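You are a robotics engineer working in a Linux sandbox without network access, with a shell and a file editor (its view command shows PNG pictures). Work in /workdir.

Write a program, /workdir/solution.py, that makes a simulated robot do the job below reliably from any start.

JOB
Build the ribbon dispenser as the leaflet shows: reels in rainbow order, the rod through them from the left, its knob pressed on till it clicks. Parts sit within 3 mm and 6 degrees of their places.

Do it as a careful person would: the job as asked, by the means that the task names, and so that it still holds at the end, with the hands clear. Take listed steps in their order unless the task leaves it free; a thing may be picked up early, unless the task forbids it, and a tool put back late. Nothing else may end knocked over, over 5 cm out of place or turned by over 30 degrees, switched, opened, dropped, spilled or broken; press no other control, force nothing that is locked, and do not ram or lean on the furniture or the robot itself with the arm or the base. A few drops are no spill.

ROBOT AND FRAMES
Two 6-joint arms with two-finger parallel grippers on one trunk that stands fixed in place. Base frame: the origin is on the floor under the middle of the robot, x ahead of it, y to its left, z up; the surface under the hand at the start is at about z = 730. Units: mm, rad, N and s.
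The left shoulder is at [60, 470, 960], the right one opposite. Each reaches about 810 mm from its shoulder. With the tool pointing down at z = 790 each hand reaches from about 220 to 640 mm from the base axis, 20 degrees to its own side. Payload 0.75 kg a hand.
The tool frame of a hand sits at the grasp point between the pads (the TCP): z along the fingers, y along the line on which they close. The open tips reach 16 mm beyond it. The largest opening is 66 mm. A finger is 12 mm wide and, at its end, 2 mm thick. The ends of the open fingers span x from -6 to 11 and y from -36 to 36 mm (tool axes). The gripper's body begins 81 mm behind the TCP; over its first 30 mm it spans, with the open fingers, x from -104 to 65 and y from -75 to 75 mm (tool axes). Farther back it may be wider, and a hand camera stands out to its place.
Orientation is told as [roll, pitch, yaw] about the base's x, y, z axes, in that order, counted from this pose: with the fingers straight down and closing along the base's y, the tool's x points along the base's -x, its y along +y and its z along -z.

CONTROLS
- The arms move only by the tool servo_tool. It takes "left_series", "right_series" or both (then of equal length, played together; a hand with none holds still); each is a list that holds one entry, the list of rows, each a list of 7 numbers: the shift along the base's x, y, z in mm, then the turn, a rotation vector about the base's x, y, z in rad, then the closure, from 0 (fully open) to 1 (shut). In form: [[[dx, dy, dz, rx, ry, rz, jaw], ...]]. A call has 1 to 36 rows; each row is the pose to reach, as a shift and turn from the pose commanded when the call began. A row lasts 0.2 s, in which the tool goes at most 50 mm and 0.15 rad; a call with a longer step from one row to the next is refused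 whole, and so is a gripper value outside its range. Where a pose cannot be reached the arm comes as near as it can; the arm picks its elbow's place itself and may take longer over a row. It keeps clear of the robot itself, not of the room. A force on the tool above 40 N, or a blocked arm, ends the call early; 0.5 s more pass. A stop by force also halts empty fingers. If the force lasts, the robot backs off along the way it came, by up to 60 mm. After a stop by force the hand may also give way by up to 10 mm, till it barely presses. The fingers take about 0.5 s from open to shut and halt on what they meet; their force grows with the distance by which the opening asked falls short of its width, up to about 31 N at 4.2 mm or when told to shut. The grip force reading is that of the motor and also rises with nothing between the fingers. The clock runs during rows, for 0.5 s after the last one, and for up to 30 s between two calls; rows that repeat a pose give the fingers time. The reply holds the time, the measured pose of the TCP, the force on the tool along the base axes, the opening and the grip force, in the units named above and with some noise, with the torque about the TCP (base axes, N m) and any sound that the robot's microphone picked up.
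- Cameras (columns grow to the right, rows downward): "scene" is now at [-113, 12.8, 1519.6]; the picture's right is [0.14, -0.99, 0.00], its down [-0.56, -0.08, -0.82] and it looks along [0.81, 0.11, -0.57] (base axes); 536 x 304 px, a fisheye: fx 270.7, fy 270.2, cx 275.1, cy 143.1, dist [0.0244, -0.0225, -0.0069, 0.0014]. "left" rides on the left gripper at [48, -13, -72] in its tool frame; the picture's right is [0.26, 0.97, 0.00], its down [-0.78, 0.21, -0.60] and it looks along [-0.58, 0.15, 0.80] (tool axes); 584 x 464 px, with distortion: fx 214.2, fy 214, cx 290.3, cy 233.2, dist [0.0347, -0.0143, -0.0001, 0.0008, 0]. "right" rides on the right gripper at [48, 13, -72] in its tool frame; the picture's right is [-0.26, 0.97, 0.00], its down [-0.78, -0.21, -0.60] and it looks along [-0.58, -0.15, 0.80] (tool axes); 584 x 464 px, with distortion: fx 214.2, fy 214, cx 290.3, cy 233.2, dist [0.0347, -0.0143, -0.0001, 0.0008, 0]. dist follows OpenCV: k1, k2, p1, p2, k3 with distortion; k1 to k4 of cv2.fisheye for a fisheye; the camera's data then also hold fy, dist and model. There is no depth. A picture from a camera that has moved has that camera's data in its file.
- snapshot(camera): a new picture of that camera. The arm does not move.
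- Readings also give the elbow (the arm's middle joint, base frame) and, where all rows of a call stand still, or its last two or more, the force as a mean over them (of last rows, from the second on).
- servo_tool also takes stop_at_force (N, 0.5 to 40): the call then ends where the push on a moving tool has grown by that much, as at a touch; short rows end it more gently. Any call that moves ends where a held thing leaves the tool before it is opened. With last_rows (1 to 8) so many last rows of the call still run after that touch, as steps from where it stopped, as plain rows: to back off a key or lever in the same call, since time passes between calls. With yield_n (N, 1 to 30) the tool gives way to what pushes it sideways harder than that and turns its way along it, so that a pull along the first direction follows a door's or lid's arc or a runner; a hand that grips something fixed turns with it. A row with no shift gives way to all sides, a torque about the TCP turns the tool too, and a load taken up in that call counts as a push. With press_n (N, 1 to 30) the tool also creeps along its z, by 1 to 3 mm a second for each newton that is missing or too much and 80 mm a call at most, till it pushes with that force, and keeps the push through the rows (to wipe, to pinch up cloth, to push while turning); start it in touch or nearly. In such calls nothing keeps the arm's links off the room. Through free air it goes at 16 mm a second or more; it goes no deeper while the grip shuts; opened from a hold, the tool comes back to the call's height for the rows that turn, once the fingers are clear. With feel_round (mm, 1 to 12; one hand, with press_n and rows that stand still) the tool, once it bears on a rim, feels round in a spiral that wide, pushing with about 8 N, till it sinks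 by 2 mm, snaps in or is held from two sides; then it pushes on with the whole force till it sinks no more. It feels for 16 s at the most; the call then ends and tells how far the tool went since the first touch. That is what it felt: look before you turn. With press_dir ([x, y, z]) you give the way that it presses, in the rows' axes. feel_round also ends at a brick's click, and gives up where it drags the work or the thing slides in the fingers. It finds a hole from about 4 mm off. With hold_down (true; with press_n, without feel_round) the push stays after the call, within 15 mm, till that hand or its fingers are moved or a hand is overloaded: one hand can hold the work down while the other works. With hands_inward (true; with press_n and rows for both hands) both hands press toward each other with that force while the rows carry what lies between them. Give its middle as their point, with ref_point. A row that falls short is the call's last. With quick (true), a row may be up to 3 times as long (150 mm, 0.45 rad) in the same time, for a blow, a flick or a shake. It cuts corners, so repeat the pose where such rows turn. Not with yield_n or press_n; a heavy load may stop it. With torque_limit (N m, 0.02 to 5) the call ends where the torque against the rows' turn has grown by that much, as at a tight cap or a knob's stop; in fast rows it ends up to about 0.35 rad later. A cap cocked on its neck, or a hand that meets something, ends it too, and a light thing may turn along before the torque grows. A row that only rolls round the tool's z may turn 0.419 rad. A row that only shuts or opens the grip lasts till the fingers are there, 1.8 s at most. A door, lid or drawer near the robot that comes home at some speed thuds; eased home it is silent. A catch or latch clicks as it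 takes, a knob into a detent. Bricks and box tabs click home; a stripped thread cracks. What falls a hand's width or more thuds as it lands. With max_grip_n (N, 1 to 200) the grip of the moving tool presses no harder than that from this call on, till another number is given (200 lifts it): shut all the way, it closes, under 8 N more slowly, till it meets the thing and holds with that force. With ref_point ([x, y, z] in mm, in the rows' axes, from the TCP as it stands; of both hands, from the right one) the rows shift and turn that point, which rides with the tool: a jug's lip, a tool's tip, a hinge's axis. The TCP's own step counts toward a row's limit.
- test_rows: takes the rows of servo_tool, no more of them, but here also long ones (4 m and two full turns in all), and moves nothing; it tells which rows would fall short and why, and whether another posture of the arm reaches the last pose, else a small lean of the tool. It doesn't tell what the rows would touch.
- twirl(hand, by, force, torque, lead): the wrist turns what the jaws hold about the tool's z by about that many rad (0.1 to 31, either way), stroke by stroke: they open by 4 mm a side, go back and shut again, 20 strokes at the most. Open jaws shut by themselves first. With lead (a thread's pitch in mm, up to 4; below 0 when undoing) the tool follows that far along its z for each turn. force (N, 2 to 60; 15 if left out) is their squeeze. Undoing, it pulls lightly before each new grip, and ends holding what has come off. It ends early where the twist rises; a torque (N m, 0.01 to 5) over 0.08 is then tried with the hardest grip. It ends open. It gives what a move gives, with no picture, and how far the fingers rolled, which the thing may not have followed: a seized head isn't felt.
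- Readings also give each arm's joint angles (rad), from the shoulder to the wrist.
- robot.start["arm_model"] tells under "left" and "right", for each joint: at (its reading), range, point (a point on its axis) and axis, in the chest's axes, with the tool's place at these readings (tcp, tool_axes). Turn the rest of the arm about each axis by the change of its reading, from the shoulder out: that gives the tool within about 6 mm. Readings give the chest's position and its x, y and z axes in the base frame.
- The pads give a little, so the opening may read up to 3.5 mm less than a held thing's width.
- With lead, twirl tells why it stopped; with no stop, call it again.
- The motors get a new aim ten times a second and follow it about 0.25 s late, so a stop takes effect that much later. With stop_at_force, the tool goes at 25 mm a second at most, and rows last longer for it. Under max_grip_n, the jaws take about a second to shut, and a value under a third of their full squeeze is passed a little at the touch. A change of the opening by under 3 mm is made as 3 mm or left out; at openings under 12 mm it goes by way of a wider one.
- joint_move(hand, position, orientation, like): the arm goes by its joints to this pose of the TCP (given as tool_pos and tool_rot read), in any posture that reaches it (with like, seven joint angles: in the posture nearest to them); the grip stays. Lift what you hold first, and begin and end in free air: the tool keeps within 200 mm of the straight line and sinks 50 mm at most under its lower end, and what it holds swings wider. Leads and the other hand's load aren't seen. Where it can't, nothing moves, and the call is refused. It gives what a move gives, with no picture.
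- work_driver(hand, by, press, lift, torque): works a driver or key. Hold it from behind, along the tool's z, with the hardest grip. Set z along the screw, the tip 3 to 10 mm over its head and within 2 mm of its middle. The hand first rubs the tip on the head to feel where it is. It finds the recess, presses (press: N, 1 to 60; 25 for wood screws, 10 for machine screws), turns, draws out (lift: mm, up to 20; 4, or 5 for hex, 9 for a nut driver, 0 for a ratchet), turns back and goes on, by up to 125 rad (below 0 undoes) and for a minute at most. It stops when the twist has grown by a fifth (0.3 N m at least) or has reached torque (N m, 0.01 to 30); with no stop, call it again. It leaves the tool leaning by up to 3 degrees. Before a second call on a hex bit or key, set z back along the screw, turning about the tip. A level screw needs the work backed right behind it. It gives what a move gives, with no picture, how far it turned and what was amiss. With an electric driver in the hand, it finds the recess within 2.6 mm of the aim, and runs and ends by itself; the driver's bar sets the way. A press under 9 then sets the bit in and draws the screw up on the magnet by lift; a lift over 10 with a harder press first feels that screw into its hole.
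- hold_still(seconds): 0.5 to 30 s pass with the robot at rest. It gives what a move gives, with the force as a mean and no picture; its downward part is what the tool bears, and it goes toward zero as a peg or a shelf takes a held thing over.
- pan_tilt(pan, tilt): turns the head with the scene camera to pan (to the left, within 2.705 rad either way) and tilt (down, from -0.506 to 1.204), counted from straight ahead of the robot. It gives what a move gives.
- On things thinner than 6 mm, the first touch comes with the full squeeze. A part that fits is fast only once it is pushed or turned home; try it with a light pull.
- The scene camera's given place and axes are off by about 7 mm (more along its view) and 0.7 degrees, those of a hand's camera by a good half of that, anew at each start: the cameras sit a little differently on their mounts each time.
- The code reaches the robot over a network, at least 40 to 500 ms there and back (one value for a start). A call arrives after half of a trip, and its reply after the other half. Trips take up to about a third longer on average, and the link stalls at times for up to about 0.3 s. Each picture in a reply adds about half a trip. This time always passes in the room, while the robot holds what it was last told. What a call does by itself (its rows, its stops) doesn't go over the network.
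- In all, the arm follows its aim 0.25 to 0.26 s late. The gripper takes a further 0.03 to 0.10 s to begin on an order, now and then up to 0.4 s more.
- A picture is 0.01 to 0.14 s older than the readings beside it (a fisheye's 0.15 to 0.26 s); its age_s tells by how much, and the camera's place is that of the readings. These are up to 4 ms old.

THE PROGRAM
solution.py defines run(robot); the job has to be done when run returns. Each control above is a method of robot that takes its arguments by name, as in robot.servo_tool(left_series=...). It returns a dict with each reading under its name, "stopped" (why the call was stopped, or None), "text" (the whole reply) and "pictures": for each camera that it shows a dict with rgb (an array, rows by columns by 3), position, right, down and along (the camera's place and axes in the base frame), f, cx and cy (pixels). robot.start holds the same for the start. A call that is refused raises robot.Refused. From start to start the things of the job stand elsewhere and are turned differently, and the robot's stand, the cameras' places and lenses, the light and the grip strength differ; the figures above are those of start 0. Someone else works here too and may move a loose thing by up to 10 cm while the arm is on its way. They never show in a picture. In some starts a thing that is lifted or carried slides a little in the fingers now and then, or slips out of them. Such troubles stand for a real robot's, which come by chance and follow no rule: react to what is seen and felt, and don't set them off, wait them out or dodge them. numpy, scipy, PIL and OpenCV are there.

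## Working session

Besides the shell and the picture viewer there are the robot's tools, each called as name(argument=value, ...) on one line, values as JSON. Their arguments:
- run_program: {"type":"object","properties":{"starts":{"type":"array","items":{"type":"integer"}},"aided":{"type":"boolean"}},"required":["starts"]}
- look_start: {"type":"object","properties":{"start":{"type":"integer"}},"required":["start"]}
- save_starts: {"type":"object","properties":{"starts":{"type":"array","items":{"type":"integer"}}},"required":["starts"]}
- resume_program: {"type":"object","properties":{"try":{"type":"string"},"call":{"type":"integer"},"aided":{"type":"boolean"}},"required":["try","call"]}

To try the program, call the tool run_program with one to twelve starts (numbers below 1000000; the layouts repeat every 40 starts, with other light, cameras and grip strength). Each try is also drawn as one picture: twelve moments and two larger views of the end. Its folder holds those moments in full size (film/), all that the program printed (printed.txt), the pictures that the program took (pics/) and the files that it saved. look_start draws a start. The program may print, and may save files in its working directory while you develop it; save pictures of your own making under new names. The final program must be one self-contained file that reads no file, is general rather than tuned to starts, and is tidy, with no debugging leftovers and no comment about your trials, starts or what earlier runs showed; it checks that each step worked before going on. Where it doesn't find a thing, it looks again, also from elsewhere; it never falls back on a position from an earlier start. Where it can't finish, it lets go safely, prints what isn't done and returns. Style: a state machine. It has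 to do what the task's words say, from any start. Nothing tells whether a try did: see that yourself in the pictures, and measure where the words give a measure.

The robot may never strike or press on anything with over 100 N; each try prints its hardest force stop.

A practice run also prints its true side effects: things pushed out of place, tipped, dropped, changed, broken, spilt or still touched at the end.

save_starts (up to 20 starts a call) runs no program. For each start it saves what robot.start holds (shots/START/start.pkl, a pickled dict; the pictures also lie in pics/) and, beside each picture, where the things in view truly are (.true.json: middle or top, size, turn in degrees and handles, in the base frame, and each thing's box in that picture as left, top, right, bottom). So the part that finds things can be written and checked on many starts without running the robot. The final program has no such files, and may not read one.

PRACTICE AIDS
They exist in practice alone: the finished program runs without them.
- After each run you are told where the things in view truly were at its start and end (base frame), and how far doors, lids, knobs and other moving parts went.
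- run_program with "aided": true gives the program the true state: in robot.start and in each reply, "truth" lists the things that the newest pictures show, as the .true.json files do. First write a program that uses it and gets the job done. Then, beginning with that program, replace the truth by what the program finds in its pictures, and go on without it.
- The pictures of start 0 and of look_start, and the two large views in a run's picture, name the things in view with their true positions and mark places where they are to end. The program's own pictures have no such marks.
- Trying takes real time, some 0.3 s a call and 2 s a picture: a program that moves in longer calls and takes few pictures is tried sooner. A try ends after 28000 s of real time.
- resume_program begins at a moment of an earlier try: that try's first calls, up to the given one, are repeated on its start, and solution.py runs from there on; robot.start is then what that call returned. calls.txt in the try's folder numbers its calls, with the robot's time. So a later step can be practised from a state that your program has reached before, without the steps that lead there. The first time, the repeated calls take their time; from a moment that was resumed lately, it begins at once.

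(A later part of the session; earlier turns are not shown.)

```bash
cd /workdir; cat src/e_arm.py src/f_parts.py
```

```text
# ---------------------------------------------------------------- the arms

UPPER_ARM, ELBOW_OFFSET = np.hypot(300, 59.55), np.arctan2(59.55, 300)
FOREARM, HAND_LENGTH, WRIST_REACH = 300.0, 199.8, 597.0
JOINT_RANGE = np.array([[-3.0, -1.7, 0.3, -2.95, 0.15, -2.95], [3.0, 1.2, 3.0, 2.95, 2.1, 2.95]])
FINGERS_DOWN = np.diag([-1.0, 1.0, -1.0])
FULL_OPENING = 66.0
JOINT_STIFFNESS = np.array([80.0, 220, 220, 120, 150, 100])


class Interrupted(Exception):
    """A step went another way than planned."""


def about_y(angle):
    c, s = np.cos(angle), np.sin(angle)
    return np.array([[c, 0, s], [0, 1, 0], [-s, 0, c]])


def about_z(angle):
    c, s = np.cos(angle), np.sin(angle)
    return np.array([[c, -s, 0], [s, c, 0], [0, 0, 1]])


def eased(count):
    """Shares of a way that starts and ends slowly."""
    return (1 - np.cos(np.pi * np.arange(1, count + 1) / count)) / 2


def kalman(state, covariance, rows, gaps, noise):
    gain = covariance @ rows.T @ np.linalg.inv(rows @ covariance @ rows.T + noise)
    return state + gain @ gaps, covariance - gain @ rows @ covariance


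class Linkage:
    """The nominal kinematics of one arm, from its shoulder, with the elbow up."""

    def __init__(self, sense):
        self.sense = sense

    def forward(self, q):
        """The tool's pose, and the torque of gravity on each joint in N m."""
        swivel = about_z(self.sense * q[0])
        elbow = swivel @ about_y(q[1] + ELBOW_OFFSET) @ Z * UPPER_ARM
        forearm = swivel @ about_y(q[1] + q[2])
        wrist = elbow + forearm[:, 2] * FOREARM
        rolled = forearm @ about_z(self.sense * q[3])
        axes = rolled @ about_y(q[4]) @ about_z(self.sense * q[5])
        hand, lever = 85 * axes[:, 2], skew(-Z).T * 9.81e-3
        loads = (0, swivel[:, 1] @ lever @ (1.1 * elbow + 1.9 * wrist + hand),
                 swivel[:, 1] @ lever @ (1.9 * (wrist - elbow) + hand),
                 self.sense * forearm[:, 2] @ lever @ hand, rolled[:, 1] @ lever @ hand, 0)
        return pose(wrist + axes[:, 2] * HAND_LENGTH, axes), np.array(loads)

    def backward(self, tool, reach=WRIST_REACH):
        """Joint angles for a tool pose, and by how much it lies beyond the reach."""
        wrist = tool[:3, 3] - tool[:3, 2] * HAND_LENGTH
        length = np.linalg.norm(wrist)
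        span = np.clip(length, 120, reach)
        inner = np.arccos((UPPER_ARM ** 2 + span ** 2 - FOREARM ** 2) / (2 * UPPER_ARM * span))
        bend = np.arccos((span ** 2 - UPPER_ARM ** 2 - FOREARM ** 2) / (2 * UPPER_ARM * FOREARM))
        heading, lean = np.arctan2(wrist[1], wrist[0]), np.arccos(wrist[2] / length) - inner
        m = (about_z(heading) @ about_y(lean + bend)).T @ tool[:3, :3]
        q = np.array([self.sense * heading, lean - ELBOW_OFFSET, bend + ELBOW_OFFSET,
                      self.sense * np.arctan2(m[1, 2], m[0, 2]), np.arccos(np.clip(m[2, 2], -1, 1)),
                      self.sense * np.arctan2(m[2, 1], -m[2, 0])])
        return q, abs(length - span)


class Friction:
    """Learns how far each joint rests from its command, by its load and the way it last moved."""

    def __init__(self):
        self.weights = 1e-3 * np.array([[0, 0, 2.5, 0], [0, -1.5, 3, 1.1], [0, -1.3, 2, 0.8]] + [[0, 0, 3.5, 0]] * 3)
        sigmas = [[1.5, 0, 1.5, 0], [4, 1.0, 3, 0.4], [4, 1.2, 2, 0.4]] + [[2, 6, 1.5, 1]] * 3
        self.doubts = [np.diag(1e-6 * np.square(sigma)) for sigma in sigmas]

    @staticmethod
    def features(loads, ways):
        return np.c_[np.ones(6), loads, ways, ways * np.abs(loads)]

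    def lead(self, loads, ways):
        return (self.weights * self.features(loads, ways)).sum(1)

    def learn(self, loads, ways, leads):
        for j in np.flatnonzero(ways):
            row = self.features(loads, ways)[j]
            gap = np.clip(leads[j] - row @ self.weights[j], -0.015, 0.015)
            drifted = self.doubts[j] + np.diag([2e-7, 0, 5e-8, 0])
            self.weights[j], self.doubts[j] = kalman(self.weights[j], drifted, row[None], np.array([gap]), 8e-6)


class Arm:
    """One arm with its hand and camera.

    Its errors (shoulder pose, joint offsets, sag, camera mount) are estimated from located pictures,
    so that tool poses can be read and asked for in the board frame."""

    def __init__(self, robot, name):
        self.robot, self.name = robot, name
        self.side = 1 if name == "left" else -1
        self.linkage, self.friction = Linkage(-self.side), Friction()
        start = robot.start
        chest = pose(start["chest position"], nearest_rotation(np.transpose(start["chest axes"])))
        self.shoulder = chest @ pose(start["arm_model"][name]["point"][1])
        self.mount = inverse(self.read_pose(start)) @ View(start["pictures"][name]).given
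        self.opening = FULL_OPENING
        self.held, self.force = None, np.zeros(3)
        self.read(start)
        self.command, self.in_step = self.angles, False
        self.place_board(pose())

    def place_board(self, board):
        """Starts the estimate afresh from a rough pose of the board in the robot's frame."""
        self.root = inverse(board) @ self.shoulder
        self.errors = np.zeros(24)
        self.doubt = np.diag(np.square(np.r_[20, 20, 12, 0.006, 0.006, 0.03, [0.012] * 3, [0.05] * 3,
                                             0, 0.001, 0.0015, 0.008, 0.008, 0, [2.6] * 3, [0.005] * 3]))

    def read_pose(self, reply):
        axes = Rotation.from_euler("xyz", reply[self.name + "_tool_rot"]).as_matrix() @ FINGERS_DOWN
        return pose(reply[self.name + "_tool_pos"], axes)

    def read(self, reply):
        self.angles = np.delete(reply[self.name + "_joint angles"], 2)
        self.width = reply[self.name + "_gripper_width"]

    def tool(self, q=None, errors=None):
        """The true tool pose at the given joint readings."""
        q, errors = self.angles if q is None else q, self.errors if errors is None else errors
        true = q + errors[6:12] + errors[12:18] * self.linkage.forward(q)[1]
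        return nudged(self.root, errors[:6]) @ self.linkage.forward(true)[0]

    def lens(self, errors=None):
        """The camera's pose on the tool."""
        return nudged(self.mount, (self.errors if errors is None else errors)[18:])

    def joints(self, tool, nearly=False):
        """Joint readings for a true tool pose: None where it is out of reach, unless nearly will do."""
        true, beyond = self.linkage.backward(inverse(nudged(self.root, self.errors[:6])) @ tool)
        if beyond > 0 and not nearly:
            return None
        q = true - self.errors[6:12] - self.errors[12:18] * self.linkage.forward(true)[1]
        within = np.clip(q, *JOINT_RANGE)
        return within if nearly or (within == q).all() else None

    def expected_camera(self, q, errors):
        """The camera's pose, how it changes with the errors, and the noise that the readings give it."""
        camera = self.tool(q, errors) @ self.lens(errors)
        rows = np.array([difference(self.tool(q, errors + step) @ self.lens(errors + step), camera) / 1e-4
                         for step in 1e-4 * np.eye(len(errors))]).T
        return camera, rows, rows[:, 6:12] @ rows[:, 6:12].T * 0.0007 ** 2 + spread(0.15, 0.04)

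    def snapshot(self):
        """A new picture, with the camera pose expected for it and the covariance of that."""
        view = View(self.robot.snapshot(camera=self.name)["pictures"][self.name])
        read = inverse(self.shoulder) @ view.given @ inverse(self.mount)
        view.angles = self.linkage.backward(read, UPPER_ARM + FOREARM - 0.1)[0]
        if np.abs(view.angles - self.angles).max() > 0.03:
            view.angles = self.angles
        self.doubt[6:12, 6:12] += np.eye(6) * 0.0003 ** 2
        camera, rows, noise = self.expected_camera(view.angles, self.errors)
        return view, camera, rows @ self.doubt @ rows.T + noise

    def calibrate(self, view):
        """Improves the estimate of the arm's errors with a located view."""
        errors = self.errors
        for _ in range(3):
            camera, rows, noise = self.expected_camera(view.angles, errors)
            gaps = difference(view.pose, camera) + rows @ (errors - self.errors)
            errors, doubt = kalman(self.errors, self.doubt, rows, gaps, noise + 6 * view.covariance)
        self.errors, self.doubt = errors, doubt

    def line(self, goals, pace, start=None):
        """Joint path along straight lines through tool poses, at the given mm a row."""
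        path, frame = [], self.tool() if start is None else start
        for goal in goals:
            change = difference(goal, frame)
            length = max(np.linalg.norm(change[:3]), 300 * np.linalg.norm(change[3:]))
            shares = eased(int(np.ceil(1.4 * length / pace + 1e-6)))
            path += [self.joints(nudged(frame, share * change), nearly=True) for share in shares]
            frame = goal
        return path

    def swing(self, first, last):
        """Joint path straight through joint space."""
        length = np.abs((last - first) * [14, 14, 10, 7, 7, 7]).sum()
        return [first + share * (last - first) for share in eased(int(length) + 2)]

    def commands(self, path):
        """Joint commands that make the readings follow a path in spite of friction and gravity."""
        anchor, ways, result = self.angles, np.zeros(6), []
        for q in path:
            moves = np.abs(q - anchor) > 0.0015
            ways = np.where(moves, np.sign(q - anchor), ways)
            anchor = np.where(moves | (ways * (q - anchor) > 0), q, anchor)
            result.append(anchor + self.friction.lead(self.linkage.forward(anchor)[1], ways))
        self.ways, self.force = ways, np.zeros(3)
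        return result

    def commanded_pose(self, command):
        return self.shoulder @ self.linkage.forward(command)[0]

    def rows(self, commands):
        origin = self.commanded_pose(self.command)
        closure = 1 - self.opening / FULL_OPENING
        return [[*difference(self.commanded_pose(q), origin).tolist(), float(closure)] for q in commands]

    def lose_step(self):
        """The controller changed the command itself; it is guessed until the next absolute move."""
        self.command = self.angles + self.friction.lead(self.linkage.forward(self.angles)[1], np.zeros(6))
        self.in_step = False

    def get_in_step(self):
        """In free air: an absolute move on the spot, after which the command is known again."""
        if not self.in_step:
            self.lose_step()
            goal = self.commanded_pose(self.command)
            angles = Rotation.from_matrix(goal[:3, :3] @ FINGERS_DOWN).as_euler("xyz")
            self.read(self.robot.joint_move(hand=self.name, position=goal[:3, 3].tolist(), orientation=angles.tolist(),
                                            like=np.insert(self.angles, 2, 0).tolist()))
            self.in_step = True

    def follow(self, path, free=True):
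        """Moves along a joint path. In free air the outcome also teaches the friction model."""
        before = path[max(len(path) - 5, 0)] if len(path) > 5 else self.angles
        drive({self: self.commands(path)})
        if free and self.in_step:
            moved = self.ways * (self.angles - before) > 0.003
            self.friction.learn(self.linkage.forward(self.angles)[1], self.ways * moved, self.command - self.angles)

    def move(self, *goals, pace=12.0, free=True):
        self.follow(self.line(goals, pace), free)

    def torques(self, point, force):
        """The joint torques in N m that make the hand push with a force at a point."""
        local = carry(inverse(self.tool()), point)
        speeds = [(carry(self.tool(self.angles + step), local) - point) / 1e-4 for step in 1e-4 * np.eye(6)]
        return 1e-3 * np.array(speeds) @ force

    def pressing(self, point, stages):
        """Joint commands for work in touch at a point. Each stage is a tool pose, a force and a number of rows."""
        frame, last, force, result = self.tool(), self.angles, self.force, []
        for goal, push, count in stages:
            torques = np.linspace(self.torques(point, force), self.torques(point, push), count + 1)[1:]
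            for share, torque in zip(np.arange(1, count + 1) / count, torques):
                q = self.joints(between(frame, goal, share), nearly=True)
                ways = np.clip((q - last) / 0.0006 + np.clip(torque / 0.3, -1, 1), -1, 1)
                result.append(q + self.friction.lead(self.linkage.forward(q)[1], ways) + torque / JOINT_STIFFNESS)
                last = q
            frame, force = goal, push
        self.force = force
        return result

    def press(self, point, *stages):
        drive({self: self.pressing(point, stages)})

    def grips(self, grasp=None):
        """Whether the opening is that of a part in the fingers."""
        return -5 < self.width - (grasp or self.held.grasp).width < 3.5

    def load(self):
        """The held part's pose by the readings."""
        return self.tool() @ self.held.grip

    def holding(self, frame):
        """The tool pose that puts the held part at a pose."""
        return frame @ inverse(self.held.grip)

    def relax(self):
        """Takes the push off what the hand touches."""
        self.force = np.zeros(3)
        self.press(self.tool()[:3, 3], (self.tool(), self.force, 2))

    def set_opening(self, opening):
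        self.opening = opening
        drive({self: [self.command]})


class Aim:
    """Leads a held part along a way into a narrow place, trimming out the sideways error that persists."""

    def __init__(self, arm, way, tip):
        self.arm, self.way, self.tip = arm, way, tip
        self.trim = np.zeros(6)

    def go(self, *frames):
        """Moves the part through poses; gives how far it falls short of the last, and how far its tip is beside it."""
        arm, across = self.arm, np.eye(3) - np.outer(self.way, self.way)
        arm.move(*(arm.holding(nudged(frame, self.trim)) for frame in frames), pace=5, free=False)
        error = difference(frames[-1], arm.load())
        short = error[:3] @ self.way
        if short < 3:
            limit = np.repeat([2.5, 0.02], 3)
            self.trim = np.clip(self.trim + 0.6 * both(across) @ error, -limit, limit)
        return short, np.linalg.norm(across @ (carry(frames[-1], self.tip) - carry(arm.load(), self.tip)))

    def enter(self, mouths, depth, least):
        """Tries poses at an opening's mouth in turn, till a push to a depth takes the part in by the least depth."""
        for mouth in mouths:
            for _ in range(4):
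                short, beside = self.go(shifted(mouth, -9 * self.way), shifted(mouth, -3.5 * self.way))
                if beside < 0.8:
                    break
            more = np.clip(short, 0, 4)
            if depth + more - self.go(shifted(mouth, (depth + more) * self.way))[0] > least:
                return
        raise Interrupted(f"the {self.arm.held.name} does not go in")


def drive(commands, **options):
    """Plays each arm's joint commands together, in rows and calls of the size that the controller takes.

    Returns the text of the replies, which tells of sounds."""
    arms, sounds = list(commands), ""
    steps = [np.array([arm.command for arm in arms])]
    for goal in map(np.array, zip(*commands.values())):
        last = steps[-1]
        changes = [difference(arm.commanded_pose(b), arm.commanded_pose(a)) for arm, a, b in zip(arms, last, goal)]
        size = max(max(np.linalg.norm(c[:3]) / 42, np.linalg.norm(c[3:]) / 0.125) for c in changes)
        steps += list(np.linspace(last, goal, int(size) + 2)[1:])
    steps.append(steps[-1])
    for first in range(1, len(steps), 36):
        part = np.array(steps[first:first + 36])
        series = {arm.name + "_series": [arm.rows(part[:, i])] for i, arm in enumerate(arms)}
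        reply = arms[0].robot.servo_tool(**series, **options)
        halted = reply["stopped"] or "out of reach" in reply["text"]
        for i, arm in enumerate(arms):
            arm.read(reply)
            arm.command = part[-1, i]
            if halted:
                arm.lose_step()
        if halted:
            raise Interrupted(reply["stopped"] or "a pose was out of reach")
        for arm in arms:
            if arm.held is not None and not arm.grips():
                raise Interrupted(f"the {arm.held.name} has slipped out")
        sounds += reply["text"]
    return sounds


# ---------------------------------------------------------------- parts and how to hold them

TIP = 16.0
HALF_TURNS = [pose(rotation=turn(np.pi * axis)) for axis in (X, Y, Z)]
SPINS = [pose(rotation=turn(angle * Y)) for angle in np.radians(np.arange(0, 360, 7.5))]
ON_FACE, ON_SIDE = turn(np.pi / 2 * X), turn(np.pi / 2 * Y)


class Grasp:
    """A tool pose on a part: the fingertips reach a given depth beyond a point, leaning about the closing line."""

    def __init__(self, point, closing, lean, depth, width, cost):
        along = turn(np.radians(lean) * closing) @ -Z
        self.pose = pose(np.array(point) + (depth - TIP) * along, np.c_[np.cross(closing, along), closing, along])
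        self.width, self.cost = width, cost
        self.opening = min(width + 16, 62 if width < 52 else FULL_OPENING)


class Kind:
    """What is known of a kind of part: its grasps, the turns that leave it alike, and the ways it can lie.

    The first of these is the one in which it is set down on the mat."""

    def __init__(self, grasps, symmetries, rests):
        self.grasps, self.symmetries, self.rests = grasps, symmetries, rests
        self.round = len(symmetries) >= len(SPINS)


LEANS = range(-60, 61, 10)
FACE_GRASPS = [Grasp((0, 0, 46), Y, lean, 14, 10, 0) for lean in LEANS]
CHEEK_KIND = Kind(
    FACE_GRASPS + [Grasp((0, 0, 48), X, lean, depth, 54, 3 - depth / 10) for lean in LEANS for depth in (0, 3, 10)],
    [pose(), HALF_TURNS[2]],
    [pose(), pose((0, 0, 5), ON_FACE), pose((0, 0, 27), ON_SIDE)])
REEL_KIND = Kind(
    [Grasp((0, 0, 0), X, lean, depth, 50, 1 - depth / 10) for lean in LEANS for depth in (4, 7, 10)],
    SPINS + [spin @ HALF_TURNS[2] for spin in SPINS],
    [pose((0, 0, 9), ON_FACE), pose((0, 0, 25))])
ROD_KIND = Kind(
    [Grasp((0, 8, 0), sign * X, sign * lean, depth, 22, 1 - depth / 8)
     for sign in SIGNS for lean in range(-60, 1, 10) for depth in (3, 5, 8)],
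    SPINS, [pose((0, 0, 10.9), turn(0.035 * X))])
KNOB_KIND = Kind(
    [Grasp((0, -9, 0), sign * X, sign * lean, depth, 22, 1 - depth / 8)
     for sign in SIGNS for lean in range(0, 91, 10) for depth in (3, 5, 8)],
    SPINS, [pose((0, 0, 11)), pose((0, 0, 0), ON_FACE.T), pose((0, 0, 19), ON_FACE)])
RAIL_KIND = Kind(
    [Grasp((0, offset, 0), X, lean, depth, 22, (offset / 45) ** 2 + (lean / 50) ** 2 - depth / 5)
     for offset in (-54, -36, -18, 0, 18, 36, 54) for lean in range(-50, 51, 10) for depth in (-1, 1, 3.4)],
    [pose()] + HALF_TURNS, [pose((0, 0, 5)), pose((0, 0, 11), ON_SIDE)])


class Part:
    """A loose part: where it is believed to be, in the board frame, or in the tool's while it is held."""

    def __init__(self, name, kind, shape, colour, frame, stands=()):
        self.name, self.kind, self.shape, self.colour = name, kind, shape, colour
        self.pose, self.stands = frame, stands
        self.grasp = self.grip = self.grip_doubt = None
        self.skin = np.vstack([shape.corners[::3], shape.edges[::6, :3]])

    def doubt(self, frame, shift, angle):
        """Covariance of its pose from deviations along the outer axes; a round part's spin is left alone."""
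        covariance = spread(shift, angle)
        if self.kind.round:
            keep = np.eye(6)
            keep[3:, 3:] -= 0.999 * np.outer(frame[:3, 1], frame[:3, 1])
            covariance = keep @ covariance @ keep.T
        return covariance


def misfit(part, frame, place):
    """How far a part's pose is from a place, in mm and degrees, whichever way round it is."""
    if part.kind.round:
        angle = degrees_between(frame[:3, 1], place[:3, 1])
        angle = min(angle, 180 - angle) if part.kind is REEL_KIND else angle
    else:
        angle = min(np.degrees(np.linalg.norm(difference(frame @ other, place)[3:])) for other in part.kind.symmetries)
    return np.linalg.norm(frame[:3, 3] - place[:3, 3]), angle


def tube(sections, spacing):
    """Points on the skin of a tube through rectangular (z, x0, x1, y0, y1) sections."""
    points = []
    for first, last in zip(sections, sections[1:]):
        for z, x0, x1, y0, y1 in np.linspace(first, last, int(abs(first[0] - last[0]) / spacing) + 2):
            xs, ys = (np.linspace(a, b, int((b - a) / spacing) + 2) for a, b in ((x0, x1), (y0, y1)))
            points += [(x, y, z) for x in xs for y in (y0, y1)] + [(x, y, z) for x in (x0, x1) for y in ys[1:-1]]
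    return np.array(points)


FINGER_SKIN = np.vstack([tube([(TIP, -5.5, 6, 0, 2.5), (4, -9, 11, 0, 6), (-20, -16.5, 17, 2, 13)], 4),
                         tube([(-26, -18, 19, 3, 15), (-52, -26, 23, 6, 26), (-80, -24, 22, 6, 26)], 10)])
BODY_SKIN = np.vstack([tube([(-81, -12, 12, -12, 12), (-81, -40, 25, -28, 28), (-81, -60, 38, -44, 44),
                             (-81, -82, 52, -60, 60), (-81, -104, 65, -75, 75), (-115, -104, 65, -75, 75)], 17),
                       tube([(-135, -70, 60, -55, 55), (-250, -50, 50, -50, 50)], 25),
                       tube([(-66, 38, 62, -24, 24), (-80, 38, 66, -24, 24)], 12)])
SURROUNDINGS = Shape([block((-900, 900), (-1200, 1200), (-50, -6), "mat", traced=False),
                      block((-300, 300), (-900, MAT[2] - 50), (-6, 40), "mat", traced=False),
                      block((-300, 300), (MAT[3] + 80, 900), (-6, 40), "mat", traced=False),
                      block((MAT[1] + 75, 500), (-900, 900), (-6, 270), "mat", traced=False)])


def finger_skin(opening):
    half = FINGER_SKIN + Y * opening / 2
    return np.vstack([half, half * [1, -1, 1]])


def finger_bodies(tool, opening):
    return [(FINGERS[side], tool @ pose(side * Y * opening / 2)) for side in SIGNS]


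def clearance(points, bodies, limit):
    """How far the nearest of the points stays outside the bodies, up to a limit."""
    for shape, frame in bodies:
        local = carry(inverse(frame), points)
        near = ((shape.lows < local.max(0) + limit) & (shape.highs > local.min(0) - limit)).all(1)
        for i in np.flatnonzero(near):
            close = local[((local > shape.lows[i] - limit) & (local < shape.highs[i] + limit)).all(1)]
            if len(close):
                planes = shape.pieces[i].planes
                limit = min(limit, (close @ planes[:, :3].T + planes[:, 3]).max(1).min())
                if limit < 0:
                    return limit
    return limit


def posture_cost(arm, tool):
    """Low for a posture that is upright and far from the arm's limits."""
    q = arm.joints(tool) if tool[2, 2] < -0.3 else None
    if q is None:
        return np.inf
    return (1.5 * (1 + tool[2, 2]) + 5 * max(0, 1 - q[2]) ** 2 + 40 * max(0, q[1] - 1.05) ** 2
            + 8 * max(0, 0.55 - q[4]) ** 2 + 0.04 * (q[3] ** 2 + q[5] ** 2))


def crowding_cost(tool, grasp, obstacles):
    """Low where the hand has room at a grasp, open and shut, and on its way out."""
    back = tool @ pose(-18 * Z)
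    fingers = np.vstack([carry(tool, finger_skin(grasp.width)), carry(tool, finger_skin(grasp.opening)),
                         carry(back, finger_skin(grasp.opening))])
    finger_room = clearance(fingers, obstacles, 3.0)
    body_room = clearance(carry(tool, BODY_SKIN), obstacles, 18.0) if finger_room > 0.5 else 0
    return np.inf if body_room < 5 else 0.5 * (1 - finger_room / 3) + 2 * (1 - body_room / 18) ** 2


class Station:
    """A place where a part is taken or left, with what stands round it. A part may be let go a little high."""

    def __init__(self, part, frame, obstacles, preference=None, heights=(0,)):
        self.frames = [frame @ symmetry for symmetry in part.kind.symmetries]
        self.obstacles, self.preference, self.heights = obstacles, preference, heights

    def options(self, arm, grip):
        """The reachable poses of the part for a tool pose on it, cheapest first."""
        found = []
        for frame in self.frames:
            cost = posture_cost(arm, frame @ grip)
            if cost < np.inf:
                cost += self.preference(frame @ grip) if self.preference else 0
                found += [(cost + 0.15 * height, shifted(frame, height * Z)) for height in self.heights]
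        return sorted(found, key=lambda option: option[0])

    def best(self, options, grip, grasp, bound=np.inf):
        result = (np.inf, None)
        for cost, frame in options:
            if cost >= min(result[0], bound):
                break
            cost += crowding_cost(frame @ grip, grasp, self.obstacles)
            result = min(result, (cost, frame), key=lambda option: option[0])
        return result


class Plan:
    def __init__(self, cost=np.inf, arm=None, grasp=None, start=None, end=None):
        self.cost, self.arm, self.grasp, self.start, self.end = cost, arm, grasp, start, end


def plan_carry(source, target, arms, grasps, bound=np.inf):
    """The best arm and grasp to take a part from one station to another."""
    candidates = []
    for arm, grasp in itertools.product(arms, grasps):
        takes = source.options(arm, grasp.pose)
        leaves = target.options(arm, grasp.pose) if takes else []
        if leaves:
            candidates.append((grasp.cost + takes[0][0] + leaves[0][0], arm, grasp, takes, leaves))
    plan = Plan(bound)
    for least, arm, grasp, takes, leaves in sorted(candidates, key=lambda candidate: candidate[0]):
        if least >= plan.cost:
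            break
        take, start = source.best(takes, grasp.pose, grasp, plan.cost - grasp.cost - leaves[0][0])
        if start is None:
            continue
        leave, end = target.best(leaves, grasp.pose, grasp, plan.cost - grasp.cost - take)
        if grasp.cost + take + leave < plan.cost:
            plan = Plan(grasp.cost + take + leave, arm, grasp, start, end)
    return plan
```

```bash
cd /workdir; cat src/g_bench.py
```

```text
# ---------------------------------------------------------------- the workbench as it is believed to be

BOARD_SLIDE = spread((8, 8, 0), (0, 0, 1))


class Bench:
    """The kit and the arms: keeps the belief of where things are, and moves the hands among them."""

    def __init__(self, robot):
        self.robot = robot
        self.left, self.right = self.arms = [Arm(robot, "left"), Arm(robot, "right")]
        self.base, self.base_doubt = pose(), spread((0.5, 0.5, 0.1), (0.05, 0.05, 0.3))
        self.cheeks = [Part("cheek", CHEEK_KIND, CHEEK, "maple", pose((x, y, 0))) for x, y in CHEEK_STANDS]
        stands = [pose((x, y, 27.3)) for x, y in REEL_STANDS]
        self.reels = [Part("reel", REEL_KIND, REELS[colour], colour, stand, stands) for colour, stand in zip(RAINBOW, stands)]
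        self.rod = Part("rod", ROD_KIND, ROD, "maple", pose(ROD_STAND))
        self.knob = Part("knob", KNOB_KIND, KNOB, "white", pose(KNOB_STAND))
        self.rail = Part("tie rail", RAIL_KIND, RAIL, "walnut", None)
        self.parts = self.cheeks + self.reels + [self.rod, self.knob, self.rail]
        self.working = set(self.arms)

    def resting(self, *without):
        """Everything that is not in a hand, the board and the base first."""
        loose = [(p.shape, p.pose) for p in self.parts if p.pose is not None and p.grip is None and p not in without]
        return [(BOARD, pose()), (BASE, self.base)] + loose

    def obstacles(self, *without):
        return self.resting(*without) + [(SURROUNDINGS, pose())]

    def in_view(self, arm, tool, *without):
        """What a hand's camera has before it."""
        bodies = self.resting(*without) + finger_bodies(tool, arm.width)
        for holder in self.arms:
            frame = tool if holder is arm else holder.tool()
            if holder is not arm and holder in self.working:
                bodies += finger_bodies(frame, holder.width)
            if holder.held is not None and holder.held not in without:
                bodies.append((holder.held.shape, frame @ holder.held.grip))
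        return bodies

    # ------------------------------------------------------------ looking

    def look(self, arm, free=True):
        """A picture from a hand, located by what it shows or else by the readings.

        One that is located and taken out of touch with things also calibrates the arm."""
        view, camera, doubt = arm.snapshot()
        bodies = self.in_view(arm, camera @ inverse(arm.lens()))
        doubt = doubt if free else doubt + spread(0.7, 0.3)
        settled = image_doubt(view, camera, doubt) < 6
        view.located = settled and track(view, bodies, camera, doubt)
        if not view.located:
            view.located = locate(view, bodies, camera, doubt + settled * BOARD_SLIDE)
            if view.located and settled:
                for each in self.arms:
                    each.doubt[:6, :6] += BOARD_SLIDE
        if not view.located:
            view.pose = camera
        elif free:
            arm.calibrate(view)
        balance(view, bodies)
        view.arm, view.tool = arm, view.pose @ inverse(arm.lens())
        return view

    def sight(self, view, part, carrier=np.eye(4)):
        return view, self.in_view(view.arm, view.tool, part), carrier

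    def refine_base(self, views):
        sights = [(view, [body for body in self.in_view(view.arm, view.tool) if body[0] is not BASE], pose())
                  for view in views]
        doubt = self.base_doubt + spread((0.15, 0.15, 0.02), (0.01, 0.01, 0.08))
        frame, doubt, _, share = fit_body(BASE, sights, self.base, doubt, (3, 2))
        if share > GOOD_SHARE:
            self.base, self.base_doubt = frame, 4 * doubt

    def coloured(self, part, frame, view):
        """The share of a part's visible faces that have its colours, were it at the given pose."""
        seen, colours = face_colours(view, part.shape, frame, self.sight(view, part)[1])
        return resembles(view, seen, colours).sum() / (len(seen) + 5)

    def refit(self, part, views, shift=(2, 2, 0.5), angle=(1.5, 1.5, 3)):
        """Fits a resting part near its believed pose; tells whether it is there."""
        doubt = part.doubt(part.pose, shift, angle)
        sights = [self.sight(view, part) for view in views]
        frame, _, _, share = fit_body(part.shape, sights, part.pose, doubt, (9, 5, 3, 2))
        there = share > GOOD_SHARE and max(self.coloured(part, frame, view) for view in views) > GOOD_COLOUR
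        if there:
            part.pose = frame
        return there

    def spot(self, part, view):
        """Searches a whole view for a part that lies loose; tells whether it was found."""
        sight, best = self.sight(view, part), 0
        for filled, frame in sightings(view, sight[1], part.shape, part.colour, part.kind.rests)[:6]:
            if filled > 0.4:
                doubt = part.doubt(frame, (5, 5, 1), (2, 2, 8))
                frame, _, score, share = fit_body(part.shape, [sight], frame, doubt, (12, 8, 5, 3, 2))
                if score > best and share > GOOD_SHARE and self.coloured(part, frame, view) > GOOD_COLOUR:
                    part.pose, best = frame, score
        return best > 0

    def sort_reels(self, views):
        """Names the reels by the colours seen on them and puts them in rainbow order."""
        hues = []
        for reel in self.reels:
            seen = np.vstack([tint(face_colours(view, reel.shape, reel.pose, self.sight(view, reel)[1])[0]) - view.neutral
                              for view in views])
            hues.append(unit(seen[np.linalg.norm(seen, axis=1) > 0.25].sum(0)))
        wanted = unit(tint(np.array([COLOURS[colour] for colour in RAINBOW], float)))
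        self.reels = [self.reels[i] for i in linear_sum_assignment(-wanted @ np.transpose(hues))[1]]
        for reel, colour in zip(self.reels, RAINBOW):
            reel.name, reel.colour, reel.shape = colour + " reel", colour, REELS[colour]

    def note_grip(self, part, grasp, view):
        """Measures how a part sits in the fingers that have just shut on it."""
        doubt = part.doubt(part.pose, (1.5, 1.5, 0.5), (2, 2, 2))
        frame, doubt, _, _ = fit_body(part.shape, [self.sight(view, part)], part.pose, doubt, (6, 3, 2))
        axes = both(view.tool[:3, :3])
        part.grasp, part.grip, view.arm.held = grasp, inverse(view.tool) @ frame, part
        part.grip_doubt = 2 * axes.T @ doubt @ axes + part.doubt(part.grip, 0.3, 0.4)

    def watch_grip(self, view):
        """Updates how the held part sits in the fingers, allowing that it has slid; gives its pose."""
        part = view.arm.held
        sights = [self.sight(view, part, view.tool)]
        steady = part.grip_doubt + part.doubt(part.grip, 0.15, 0.2)
        slid = part.grip_doubt + part.doubt(part.grip, (4, 0.5, 4), (1.5, 7, 1.5))
        first = fit_body(part.shape, sights, part.grip, steady, (3, 2))
        second = fit_body(part.shape, sights, part.grip, slid, (18, 12, 7, 4, 2))
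        grip, doubt, _, share = second if second[2] > 1.12 * first[2] else first
        if share < GOOD_SHARE / 2:
            raise Interrupted(f"the {part.name} is not seen as it was held")
        part.grip, part.grip_doubt = grip, 2 * doubt
        return view.tool @ grip

    # ------------------------------------------------------------ moving

    def room(self, arm, q):
        """The free space round a hand and its load at a posture, up to 20 mm."""
        points = [finger_skin(max(arm.width, arm.opening) if arm.held is None else arm.width)[::2], BODY_SKIN]
        if arm.held is not None:
            points.append(carry(arm.held.grip, arm.held.skin))
        return clearance(carry(arm.tool(q), np.vstack(points)), self.obstacles(), 20.0)

    def travel(self, arm, goal):
        """Takes a hand from free air to a pose in free air, over whatever lies between."""
        for other in self.working - {arm}:
            if other.held is None:
                self.park(other)
        self.working.add(arm)
        arm.get_in_step()
        here, end = arm.tool(), arm.joints(goal, nearly=True)
        for height in (0, 90, 120, 150, 180, 220):
            tops = [shifted(frame, max(height - frame[2, 3], 0) * Z) for frame in (here, goal)]
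            rise = arm.line(tops[:1], 30) if height > here[2, 3] else []
            fall = arm.line([goal], 30, tops[1]) if height > goal[2, 3] else []
            swing = arm.swing(rise[-1] if rise else arm.angles, arm.joints(tops[1], nearly=True))
            needed = min(18, self.room(arm, arm.angles) + 0.1 * height, self.room(arm, end) + 0.1 * height) - 0.5
            if all(self.room(arm, q) > needed for q in swing):
                break
        arm.follow(rise + swing + fall)

    def park(self, arm):
        """Puts an empty hand away at its own side."""
        self.working.discard(arm)
        arm.get_in_step()
        here = arm.tool()
        rise = arm.line([shifted(here, max(170 - here[2, 3], 1) * Z)], 30)
        home = arm.linkage.backward(pose((270, -arm.side * 60, 30), FINGERS_DOWN))[0]
        arm.follow(rise + arm.swing(rise[-1], home))

    def viewpoint(self, arm, target, distance, heading=0.0, tilt=0.5):
        """The tool pose whose camera looks at a point, tilted from the vertical toward a heading."""
        axes = turn(heading * Z) @ turn((0.63 - tilt) * Y) @ FINGERS_DOWN
        sight = axes @ arm.mount[:3, 2]
        return pose(np.asarray(target) - distance * sight - axes @ arm.mount[:3, 3], axes)

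    def lookouts(self, near):
        """Arms and tool poses from which to search the table, beginning round a point."""
        spots = [np.array([x, y, 0.0]) for x in (-110, 60) for y in range(-330, 400, 140)]
        spots.sort(key=lambda spot: np.linalg.norm(spot - near))
        close = [(near * [1, 1, 0], heading, 0.45) for heading in (0, 1.2, -1.2)]
        for spot, heading, tilt in close + [(spot, 0, 0.55) for spot in spots] + [(spot, 1.4, 0.3) for spot in spots]:
            options = [(arm, self.viewpoint(arm, spot, 215, -arm.side * heading, tilt + more))
                       for more in (0, 0.25, 0.5) for arm in self.arms]
            costs = [posture_cost(arm, tool) + 0.15 * rank for rank, (arm, tool) in enumerate(options)]
            if min(costs) < np.inf:
                yield options[np.argmin(costs)]

    def free_places(self, part):
        """Poses in which a part can be set down clear of everything else."""
        others = self.resting(part)[1:]
        places = [pose((x, y, 0)) @ part.kind.rests[0] for y in sorted(range(-180, 200, 45), key=abs) for x in (-105, -150, 100)]
        places = [place for place in places if clearance(carry(place, part.skin), [(FIXTURES, pose())] + others, 20) == 20]
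        return [place for place in part.stands if clearance(carry(place, part.skin), others, 5) == 5] + places

    def reach(self, arm, goal, tolerance=1.0, pace=10.0, tries=3):
        """Moves in a straight line to a tool pose in free air, and corrects what is left."""
        for _ in range(tries):
            arm.move(goal, pace=pace)
            if np.linalg.norm(difference(goal, arm.tool())[:3]) < tolerance:
                break
```

```bash
cd /workdir; cat src/h_job.py; cat dev/harness.py
```

```text
# ---------------------------------------------------------------- the job

SURVEY_VIEWS = ((0.0, 0.6, 270), (1.3, 0.6, 210), (0.0, 1.0, 240), (-1.2, 0.5, 200), (-2.2, 0.35, 190), (0.3, 0.25, 200))
HEAD_POSES = ((0.0, 0.75), (0.3, 0.65), (-0.3, 0.65), (0.0, 1.0))
REGRASP_COST = 1.5
MOST_SETBACKS = 10
CHEEK_SEAT = BASE_TOP - TAB_DEPTH


def camera_toward_robot(tool):
    """A preference for poses whose camera sees the work from the front."""
    return 0.5 * (1 + tool[0, 0])


def camera_at_left(tool):
    return 0.5 * (1 - tool[1, 0])


def camera_at_right(tool):
    return 0.5 * (1 + tool[1, 0])


def offsets_round(step, way):
    """Shifts to try across a way: none at first, then a ring of them."""
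    first = unit(np.cross(way, X))
    angles = np.array([0, 3, 1.5, 4.5, 0.75, 3.75, 2.25, 5.25]) * np.pi / 3
    ring = step * (np.outer(np.cos(angles), first) + np.outer(np.sin(angles), np.cross(way, first)))
    return np.vstack([np.zeros((2, 3)), ring])


class Task:
    """A line of the leaflet: a part, its place on the base, and the state that puts it there."""

    def __init__(self, part, place, state, arms, preference=camera_toward_robot, grasps=None, heights=(0,)):
        self.part, self.place, self.state, self.arms = part, pose(place), state, arms
        self.preference, self.grasps, self.heights = preference, grasps or part.kind.grasps, heights
        self.done, self.setbacks = False, 0


class Job:
    """The state machine: each state does one thing, checks it, and returns the next state."""

    def __init__(self, robot):
        self.robot = robot
        self.bench = Bench(robot)
        self.head_poses = list(HEAD_POSES)
        self.scene = robot.start["pictures"]["scene"]
        self.tasks = []
        self.task = self.part = self.plan = self.arm = self.delivery = self.clear = None

    def run(self, state=None):
        state = state or self.find_kit
        while state:
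            state = self.step(state)

    def step(self, state):
        try:
            return state()
        except (Interrupted, self.robot.Refused) as trouble:
            return self.setback(trouble, self.recover)

    def setback(self, trouble, remedy):
        """Notes what went wrong and goes on with a remedy, unless too much has gone wrong."""
        print(trouble)
        if self.task is None:
            return self.turn_head
        self.task.setbacks += 1
        return remedy if self.task.setbacks <= MOST_SETBACKS else self.finish

    # ------------------------------------------------------------ getting to know the table

    def find_kit(self):
        board, match = find_board(View(self.scene), self.bench.resting())
        if match < 0.45:
            return self.turn_head
        for arm in self.bench.arms:
            arm.place_board(board)
        return self.survey

    def turn_head(self):
        if not self.head_poses:
            return self.finish
        pan, tilt = self.head_poses.pop(0)
        self.robot.pan_tilt(pan=pan, tilt=tilt)
        self.robot.hold_still(seconds=0.5)
        self.scene = self.robot.snapshot(camera="scene")["pictures"]["scene"]
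        return self.find_kit

    def survey(self):
        """Calibrates each arm with views of the kit, in which it also tells the reels apart and looks for the rail."""
        bench, views = self.bench, []
        for arm in (bench.right, bench.left):
            target = np.clip(carry(arm.root, (400, -arm.side * 290, 0)), (-70, -220, 0), (30, 260, 0))
            seen = []
            for heading, tilt, distance in SURVEY_VIEWS:
                bench.travel(arm, bench.viewpoint(arm, target, distance, -arm.side * heading, tilt))
                seen += [view for view in [bench.look(arm)] if view.located]
            if len(seen) < 3:
                return self.setback(f"the {arm.name} camera does not make out the kit", None)
            views += seen
        bench.refine_base(views)
        bench.sort_reels(views)
        any(bench.spot(bench.rail, view) for view in views)
        self.tasks = self.leaflet()
        return self.choose

    def leaflet(self):
        bench = self.bench
        cheeks = [Task(cheek, (0, side * CHEEK_Y, CHEEK_SEAT), self.seat_cheek, bench.arms, grasps=FACE_GRASPS)
                  for cheek, side in zip(bench.cheeks, SIGNS)]
        reels = [Task(reel, (0, (2.5 - i) * POCKET_PITCH, REEL_REST), self.lay_reel, bench.arms, heights=(0, 2, 4, 6, 8))
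                 for i, reel in enumerate(bench.reels)]
        return cheeks + reels + [
            Task(bench.rod, (0, CHEEK_Y + 6, ROD_HEIGHT), self.thread_rod, [bench.left], camera_at_left),
            Task(bench.knob, (0, -CHEEK_Y - 6, ROD_HEIGHT), self.press_knob, [bench.right], camera_at_right),
            Task(bench.rail, (0, 0, CHEEK_SEAT + CHEEK_TOP + 5), self.fit_rail, bench.arms)]

    # ------------------------------------------------------------ fetching a part

    def choose(self):
        self.task = next((task for task in self.tasks if not task.done), None)
        if self.task is None:
            return self.finish
        self.part = self.task.part
        return self.find if self.part.pose is None else self.prepare

    def find(self):
        """Looks for the part from one place after another."""
        bench, part = self.bench, self.part
        near = np.array([-100.0, 0, 0]) if part.pose is None else carry(part.pose, part.shape.corners).mean(0)
        part.pose = None
        for arm, tool in bench.lookouts(near):
            arm.opening = FULL_OPENING
            bench.travel(arm, tool)
            if bench.spot(part, bench.look(arm)):
                return self.prepare
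        print(f"the {part.name} is nowhere to be seen")
        return self.finish

    def prepare(self):
        """Plans to carry the part to its place, or to a free spot first where it has to be taken anew."""
        bench, task, part = self.bench, self.task, self.part
        obstacles = bench.obstacles(part)
        source = Station(part, part.pose, obstacles, task.preference)
        target = Station(part, bench.base @ task.place, obstacles, task.preference, task.heights)
        self.plan, self.delivery = plan_carry(source, target, task.arms, task.grasps), task.state
        bound = self.plan.cost - REGRASP_COST
        for place in bench.free_places(part) if bound > 1 else []:
            rest = Station(part, place, obstacles, task.preference)
            second = plan_carry(rest, target, task.arms, task.grasps, bound)
            first = plan_carry(source, rest, bench.arms, part.kind.grasps, bound - second.cost)
            if first.arm is not None:
                self.plan, self.delivery, bound = first, self.set_down, first.cost + second.cost - 0.3
        self.arm = self.plan.arm
        if self.arm is None:
            return self.setback(f"no grasp is found for the {part.name}", self.find)
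        return self.take

    def take(self):
        bench, arm, part, grasp = self.bench, self.arm, self.part, self.plan.grasp
        part.pose, arm.opening = self.plan.start, grasp.opening
        bench.travel(arm, part.pose @ grasp.pose @ pose(-50 * Z))
        if not bench.refit(part, [bench.look(arm)]):
            return self.setback(f"the {part.name} is not where it was", self.find)
        bench.reach(arm, part.pose @ grasp.pose, 1.5)
        if not bench.refit(part, [bench.look(arm)], (1, 1, 0.3)):
            raise Interrupted(f"the {part.name} is not between the fingers")
        arm.set_opening(0)
        if not arm.grips(grasp):
            raise Interrupted(f"the fingers missed the {part.name}")
        bench.note_grip(part, grasp, bench.look(arm, free=False))
        self.clear = shifted(arm.tool(), 35 * Z)
        arm.move(self.clear, pace=8, free=False)
        bench.watch_grip(bench.look(arm))
        return self.delivery

    def approach(self, offset):
        """Carries the part to an offset from its end pose and looks again at it and the base; gives that pose."""
        bench, arm, base = self.bench, self.arm, self.bench.base
        self.clear = arm.holding(shifted(self.plan.end, offset))
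        bench.travel(arm, self.clear)
        view = bench.look(arm)
        if self.delivery != self.set_down:
            bench.refine_base([view])
            self.plan.end = bench.base @ inverse(base) @ self.plan.end
        bench.watch_grip(view)
        return self.plan.end

    def release(self):
        bench, arm, part = self.bench, self.arm, self.part
        arm.relax()
        part.pose, part.grip, arm.held = self.plan.end, None, None
        arm.set_opening(part.grasp.opening)
        arm.move(arm.tool() @ pose(-50 * Z), pace=8, free=False)
        return self.check

    def check(self):
        """Sees whether the part has stayed where it was left."""
        bench, task, part = self.bench, self.task, self.part
        place = bench.base @ task.place
        if self.delivery != self.set_down:
            part.pose = pose(place[:3, 3], part.pose[:3, :3])
        if not bench.refit(part, [bench.look(self.arm)], (1.5, 1.5, 1.5), (2, 2, 2)):
            return self.setback(f"the {part.name} is not where it was left", self.find)
        if self.delivery == self.set_down:
            return self.prepare
        shift, angle = misfit(part, part.pose, place)
        if shift > 2.5 or angle > 5:
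            return self.setback(f"the {part.name} is {shift:.1f} mm and {angle:.1f} degrees off its place", self.prepare)
        task.done = True
        return self.choose

    # ------------------------------------------------------------ putting each kind of part in its place

    def set_down(self):
        arm, end = self.arm, self.approach(25 * Z)
        self.bench.reach(arm, arm.holding(shifted(end, 4 * Z)), 1.5)
        self.bench.watch_grip(self.bench.look(arm))
        arm.press(end[:3, 3], (arm.holding(end), -Z, 4))
        return self.release

    def seat_cheek(self):
        """Dips a corner of the tab into the slot, slides it against two walls, and rights the cheek going down."""
        bench, arm, end = self.bench, self.arm, self.approach(30 * Z)
        sides = np.array([1, np.sign(end[1, 3]), 1])
        top = shifted(end, TAB_DEPTH * Z)
        corner = top[:3, 3] - sides * (18, 5, 0)

        def stage(shift, inward, backward, force=(0, 0, 0), rows=0):
            leaning = turned_about(top, corner, np.radians([inward * sides[1], -backward, 0]))
            return arm.holding(shifted(leaning, sides * shift)), sides * force, rows

        arm.move(stage((3, 2, 5), 6, 6)[0], pace=5)
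        bench.watch_grip(bench.look(arm))
        bench.reach(arm, stage((3, 2, 2.5), 6, 6)[0], 1.2, 4)
        arm.press(corner, stage((3, 2, -1), 6, 6, (0, 0, -1.5), 3), stage((3, -1, -1.5), 6, 6, (0, -3, -1.5), 5),
                  stage((3, 0, -3), 4, 6, (0, -1, -1), 3), stage((-1, 0, -3), 1, 6, (-1.5, 0, -1), 5),
                  stage((-1, 0, -6), 0, 3, (-1.5, 0, -2), 3), stage((0, 0, -TAB_DEPTH), 0, 0, (0, 0, -3), 5))
        if bench.watch_grip(bench.look(arm, free=False))[2, 3] > end[2, 3] + 2.5:
            raise Interrupted("the cheek has not gone into its slot")
        return self.release

    def lay_reel(self):
        bench, arm, end = self.bench, self.arm, self.approach(32 * Z)
        bench.reach(arm, arm.holding(pose(np.r_[end[:2, 3], REEL_REST + 16.5], end[:3, :3])), 1.0, 6)
        arm.move(arm.holding(end), pace=4, free=False)
        if bench.watch_grip(bench.look(arm, free=False))[2, 3] > max(end[2, 3], REEL_REST + 5) + 3:
            raise Interrupted(f"the {self.part.name} has not gone into its pocket")
        return self.release

    def thread_rod(self):
        """Finds the left bore with the tip, pushes the rod through the reels, and finds the right bore."""
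        bench, arm = self.bench, self.arm
        end = self.approach((SHAFT_LENGTH + 14) * Y)
        near, far = sorted((carry(cheek.pose, BORE_HEIGHT * Z) for cheek in bench.cheeks), key=lambda bore: -bore[1])

        def threaded(depth, beside=0.0):
            """The rod through the left bore, aimed at or beside the right one, its tip so far past the left cheek's face."""
            axis = unit(near - far - beside)
            return pose(near + (SHAFT_LENGTH + 5 - depth) * axis, turn(np.cross(end[:3, 1], axis)) @ end[:3, :3])

        aim = Aim(arm, -Y, -SHAFT_LENGTH * Y)
        aim.enter([shifted(threaded(0), shift) for shift in offsets_round(2.0, Y)], 10, 5.5)
        for depth in np.linspace(25, 2 * CHEEK_Y - 15, 8):
            if aim.go(threaded(depth))[0] > 8:
                raise Interrupted("the rod has met a reel")
        aim.enter([threaded(2 * CHEEK_Y, shift) for shift in offsets_round(2.2, Y)], 10, 5.5)
        for _ in range(3):
            more = arm.load()[1, 3] - threaded(SHAFT_LENGTH - 0.7)[1, 3]
            if more > 0.7:
                aim.go(shifted(threaded(SHAFT_LENGTH - 0.7), -min(more / 4, 2) * Y))
        return self.release

    def press_knob(self):
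        return None

    def fit_rail(self):
        return None

    # ------------------------------------------------------------ trouble, and the end

    def recover(self):
        """Backs the hands out, and goes on according to whether the part is still held."""
        bench = self.bench
        for arm in bench.working:
            part = arm.held
            if part is not None and arm.grips():
                arm.move(self.clear, pace=8, free=False)
                continue
            if part is not None:
                part.pose, part.grip, arm.held = arm.load(), None, None
            arm.set_opening(max(arm.opening, min(arm.width + 14, FULL_OPENING)))
            if bench.room(arm, arm.angles) < 20:
                arm.move(arm.tool() @ pose(-40 * Z), pace=8, free=False)
        return self.find if self.part.grip is None else self.delivery

    def finish(self):
        for arm in list(self.bench.working):
            self.bench.park(arm)
        for task in self.tasks:
            if not task.done:
                print(f"not done: the {task.part.name}")
        return None


def run(robot):
    Job(robot).run()
"""dev wrapper: logs calls, traces fits, checkpoints"""
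import sys, os, pickle, time, shutil, traceback, glob, copy
import numpy as np
import prog as P
np.set_printoptions(precision=1,suppress=True,linewidth=200)
D=np.array([1,1,1,57.3,57.3,57.3])
class Link:
    def __init__(s,robot,n=0): s.r=robot; s.start=robot.start; s.Refused=robot.Refused; s.n=n; s.log=[]; s.t=0
    def __getattr__(s,name):
        if name.startswith('__'): raise AttributeError
        def f(**k):
            r=getattr(s.r,name)(**k); s.n+=1; s.t=r.get('t',s.t)
            s.log.append((s.n,name,k,{a:b for a,b in r.items() if a!='pictures'}))
            if r.get('stopped'): say('STOPPED',r['stopped'])
            snd=[l for l in r['text'].split('\n') if 'sound' in l or 'heard' in l or 'click' in l or 'thud' in l]
            if snd: say('SOUND',snd)
            return r
        return f
    def __reduce__(s): return (int,())
L=None; TR=open('trace.txt','w'); FITS=[]
def say(*a): print('%3d %4.0f'%(L.n,L.t),*a,file=TR,flush=True)
P.say=say
def wrap(cls,name,after):
    f=getattr(cls,name)
    def g(*a,**k):
        r=f(*a,**k); after(r,*a,**k); return r
    setattr(cls,name,g)
def small(v):
    v=copy.copy(v); v.rgb=v.rgb.astype(np.uint8); v.arm=v.arm and v.arm.name; return v
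def names(bodies):
    N={id(getattr(P,n)):n for n in('BOARD','BASE','CHEEK','ROD','KNOB','RAIL')}; N.update({id(s):'REELS["%s"]'%c for c,s in P.REELS.items()}); N.update({id(s):'FINGERS[%d]'%c for c,s in P.FINGERS.items()})
    return [(N.get(id(s)),f.copy()) for s,f in bodies]
def install():
    fc=P.fit_camera; last=[None]
    def fit_camera(*a,**k): last[0]=fc(*a,**k); return last[0]
    P.fit_camera=fit_camera
    def logged(name):
        loc=getattr(P,name)
        def locate(view,bodies,prior,cov):
            t=time.time(); ok=loc(view,bodies,prior,cov); view.n=L.n
            say('  cam' if ok and name=='track' else '  CAM '+name+(' ok' if ok else ' FAILED'),'%.2f %.2f'%last[0][1:],P.difference(view.pose,prior)*D,'%.1fs'%(time.time()-t))
            os.makedirs('views',exist_ok=True); pickle.dump((small(view),names(bodies),prior,cov),open('views/%03d.pkl'%L.n,'wb')); return ok
        setattr(P,name,locate)
    logged('track'); logged('locate')
    wrap(P.Aim,'go',lambda r,a,*f: say('    aim short %.1f beside %.1f'%r,'trim',a.trim*D))
    fb=P.fit_body
    def fit_body(shape,sights,prior,cov,reaches,start=None):
        r=fb(shape,sights,prior,cov,reaches,start); nm=names([(shape,prior)])[0][0]
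        say('    fit',nm,'%.0f %.2f'%r[2:],P.difference(r[0],prior)*D,'sd',np.sqrt(np.diag(r[1]))*D)
        FITS.append((L.n,nm,[(getattr(v,'n',0),names(b),c) for v,b,c in sights],prior,cov,reaches,r)); return r
    P.fit_body=fit_body
    wrap(P.Bench,'coloured',lambda r,*a: say('      colour %.2f'%r))
    wrap(P.Arm,'follow',lambda r,a,path,*x,**k: say('  move',a.name[0],len(path),'at',a.tool()[:3,3],'err',P.difference(a.tool(),a.tool(path[-1]))*D,'F',np.array(L.log[-1][3][a.name+'_force']).round().astype(int)))
    wrap(P.Arm,'press',lambda r,a,pt,*st: say('  press',a.name[0],'err',P.difference(a.tool()@(a.held.grip if a.held else np.eye(4)),st[-1][0]@(a.held.grip if a.held else np.eye(4)))*D,'want',st[-1][1],'F',np.array(L.log[-1][3][a.name+'_force']).round().astype(int)))
    def stiff(r,a,*x,**k):
        r=L.log[-1][3]; T=a.commanded_pose(a.angles); J=np.array([P.difference(a.commanded_pose(a.angles+1e-5*e),T)/1e-5 for e in np.eye(6)]).T; J[:3]/=1000
        open('stiff.txt','a').write(' '.join(map(str,np.r_[(a.command-a.angles-a.friction.lead(a.linkage.forward(a.angles)[1],np.zeros(6)))*1000,J.T@np.r_[r[a.name+'_force'],r[a.name+'_ft_torque']]]))+'\n')
    wrap(P.Arm,'press',stiff)
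    wrap(P.Arm,'set_opening',lambda r,a,o: say('  jaw',a.name[0],o,a.width))
    pc=P.plan_carry
    def plan_carry(*a,**k):
        t=time.time(); p=pc(*a,**k)
        if p.arm: say('plan',p.arm.name,'%.1f'%p.cost,'take',np.round((p.start@p.grasp.pose)[:3,2]*10),'cam',np.round((p.start@p.grasp.pose)[:3,0]*10),'leave',np.round((p.end@p.grasp.pose)[:3,2]*10),'cam',np.round((p.end@p.grasp.pose)[:3,0]*10),p.end[:3,3],'tcp',p.grasp.pose[:3,3],'%.1fs'%(time.time()-t))
        return p
    P.plan_carry=plan_carry
    st=P.Job.step
    def step(job,state):
        say('STATE',state.__name__,getattr(job.part,'name',''))
        os.makedirs('ck',exist_ok=True); pickle.dump((job,state.__name__,L.n),open('ck/%03d_%s.pkl'%(L.n,state.__name__),'wb'))
        return st(job,state)
    P.Job.step=step
    def pr(*a): say('PRINT',*a); print(*a)
    P.print=pr
    P.Shape.__reduce__=lambda s:(shape_named,(names([(s,np.eye(4))])[0][0],))
    P.Kind.__reduce__=lambda s:(shape_named,([n for n in dir(P) if getattr(P,n) is s][0],))
def shape_named(n): return eval(n,vars(P))
def run(robot,resume=None,hook=None):
    global L
    L=Link(robot); install(); shutil.copy(P.__file__,'prog.py.txt'); t=time.time()
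    try:
        if resume:
            job,state,L.n=pickle.load(open(glob.glob('/workdir/runs/'+resume)[0],'rb'))
            job.robot=job.bench.robot=L
            for a in job.bench.arms: a.robot=L
            state=getattr(job,state)
        else: job=P.Job(L); state=None
        if hook: state=hook(job,state) or state
        P.MOST_SETBACKS=int(getattr(job,'most',P.MOST_SETBACKS))
        job.run(state)
    finally:
        say('END real %.0f s'%(time.time()-t)); pickle.dump(L.log,open('log.pkl','wb')); pickle.dump(FITS,open('fits.pkl','wb'))
```

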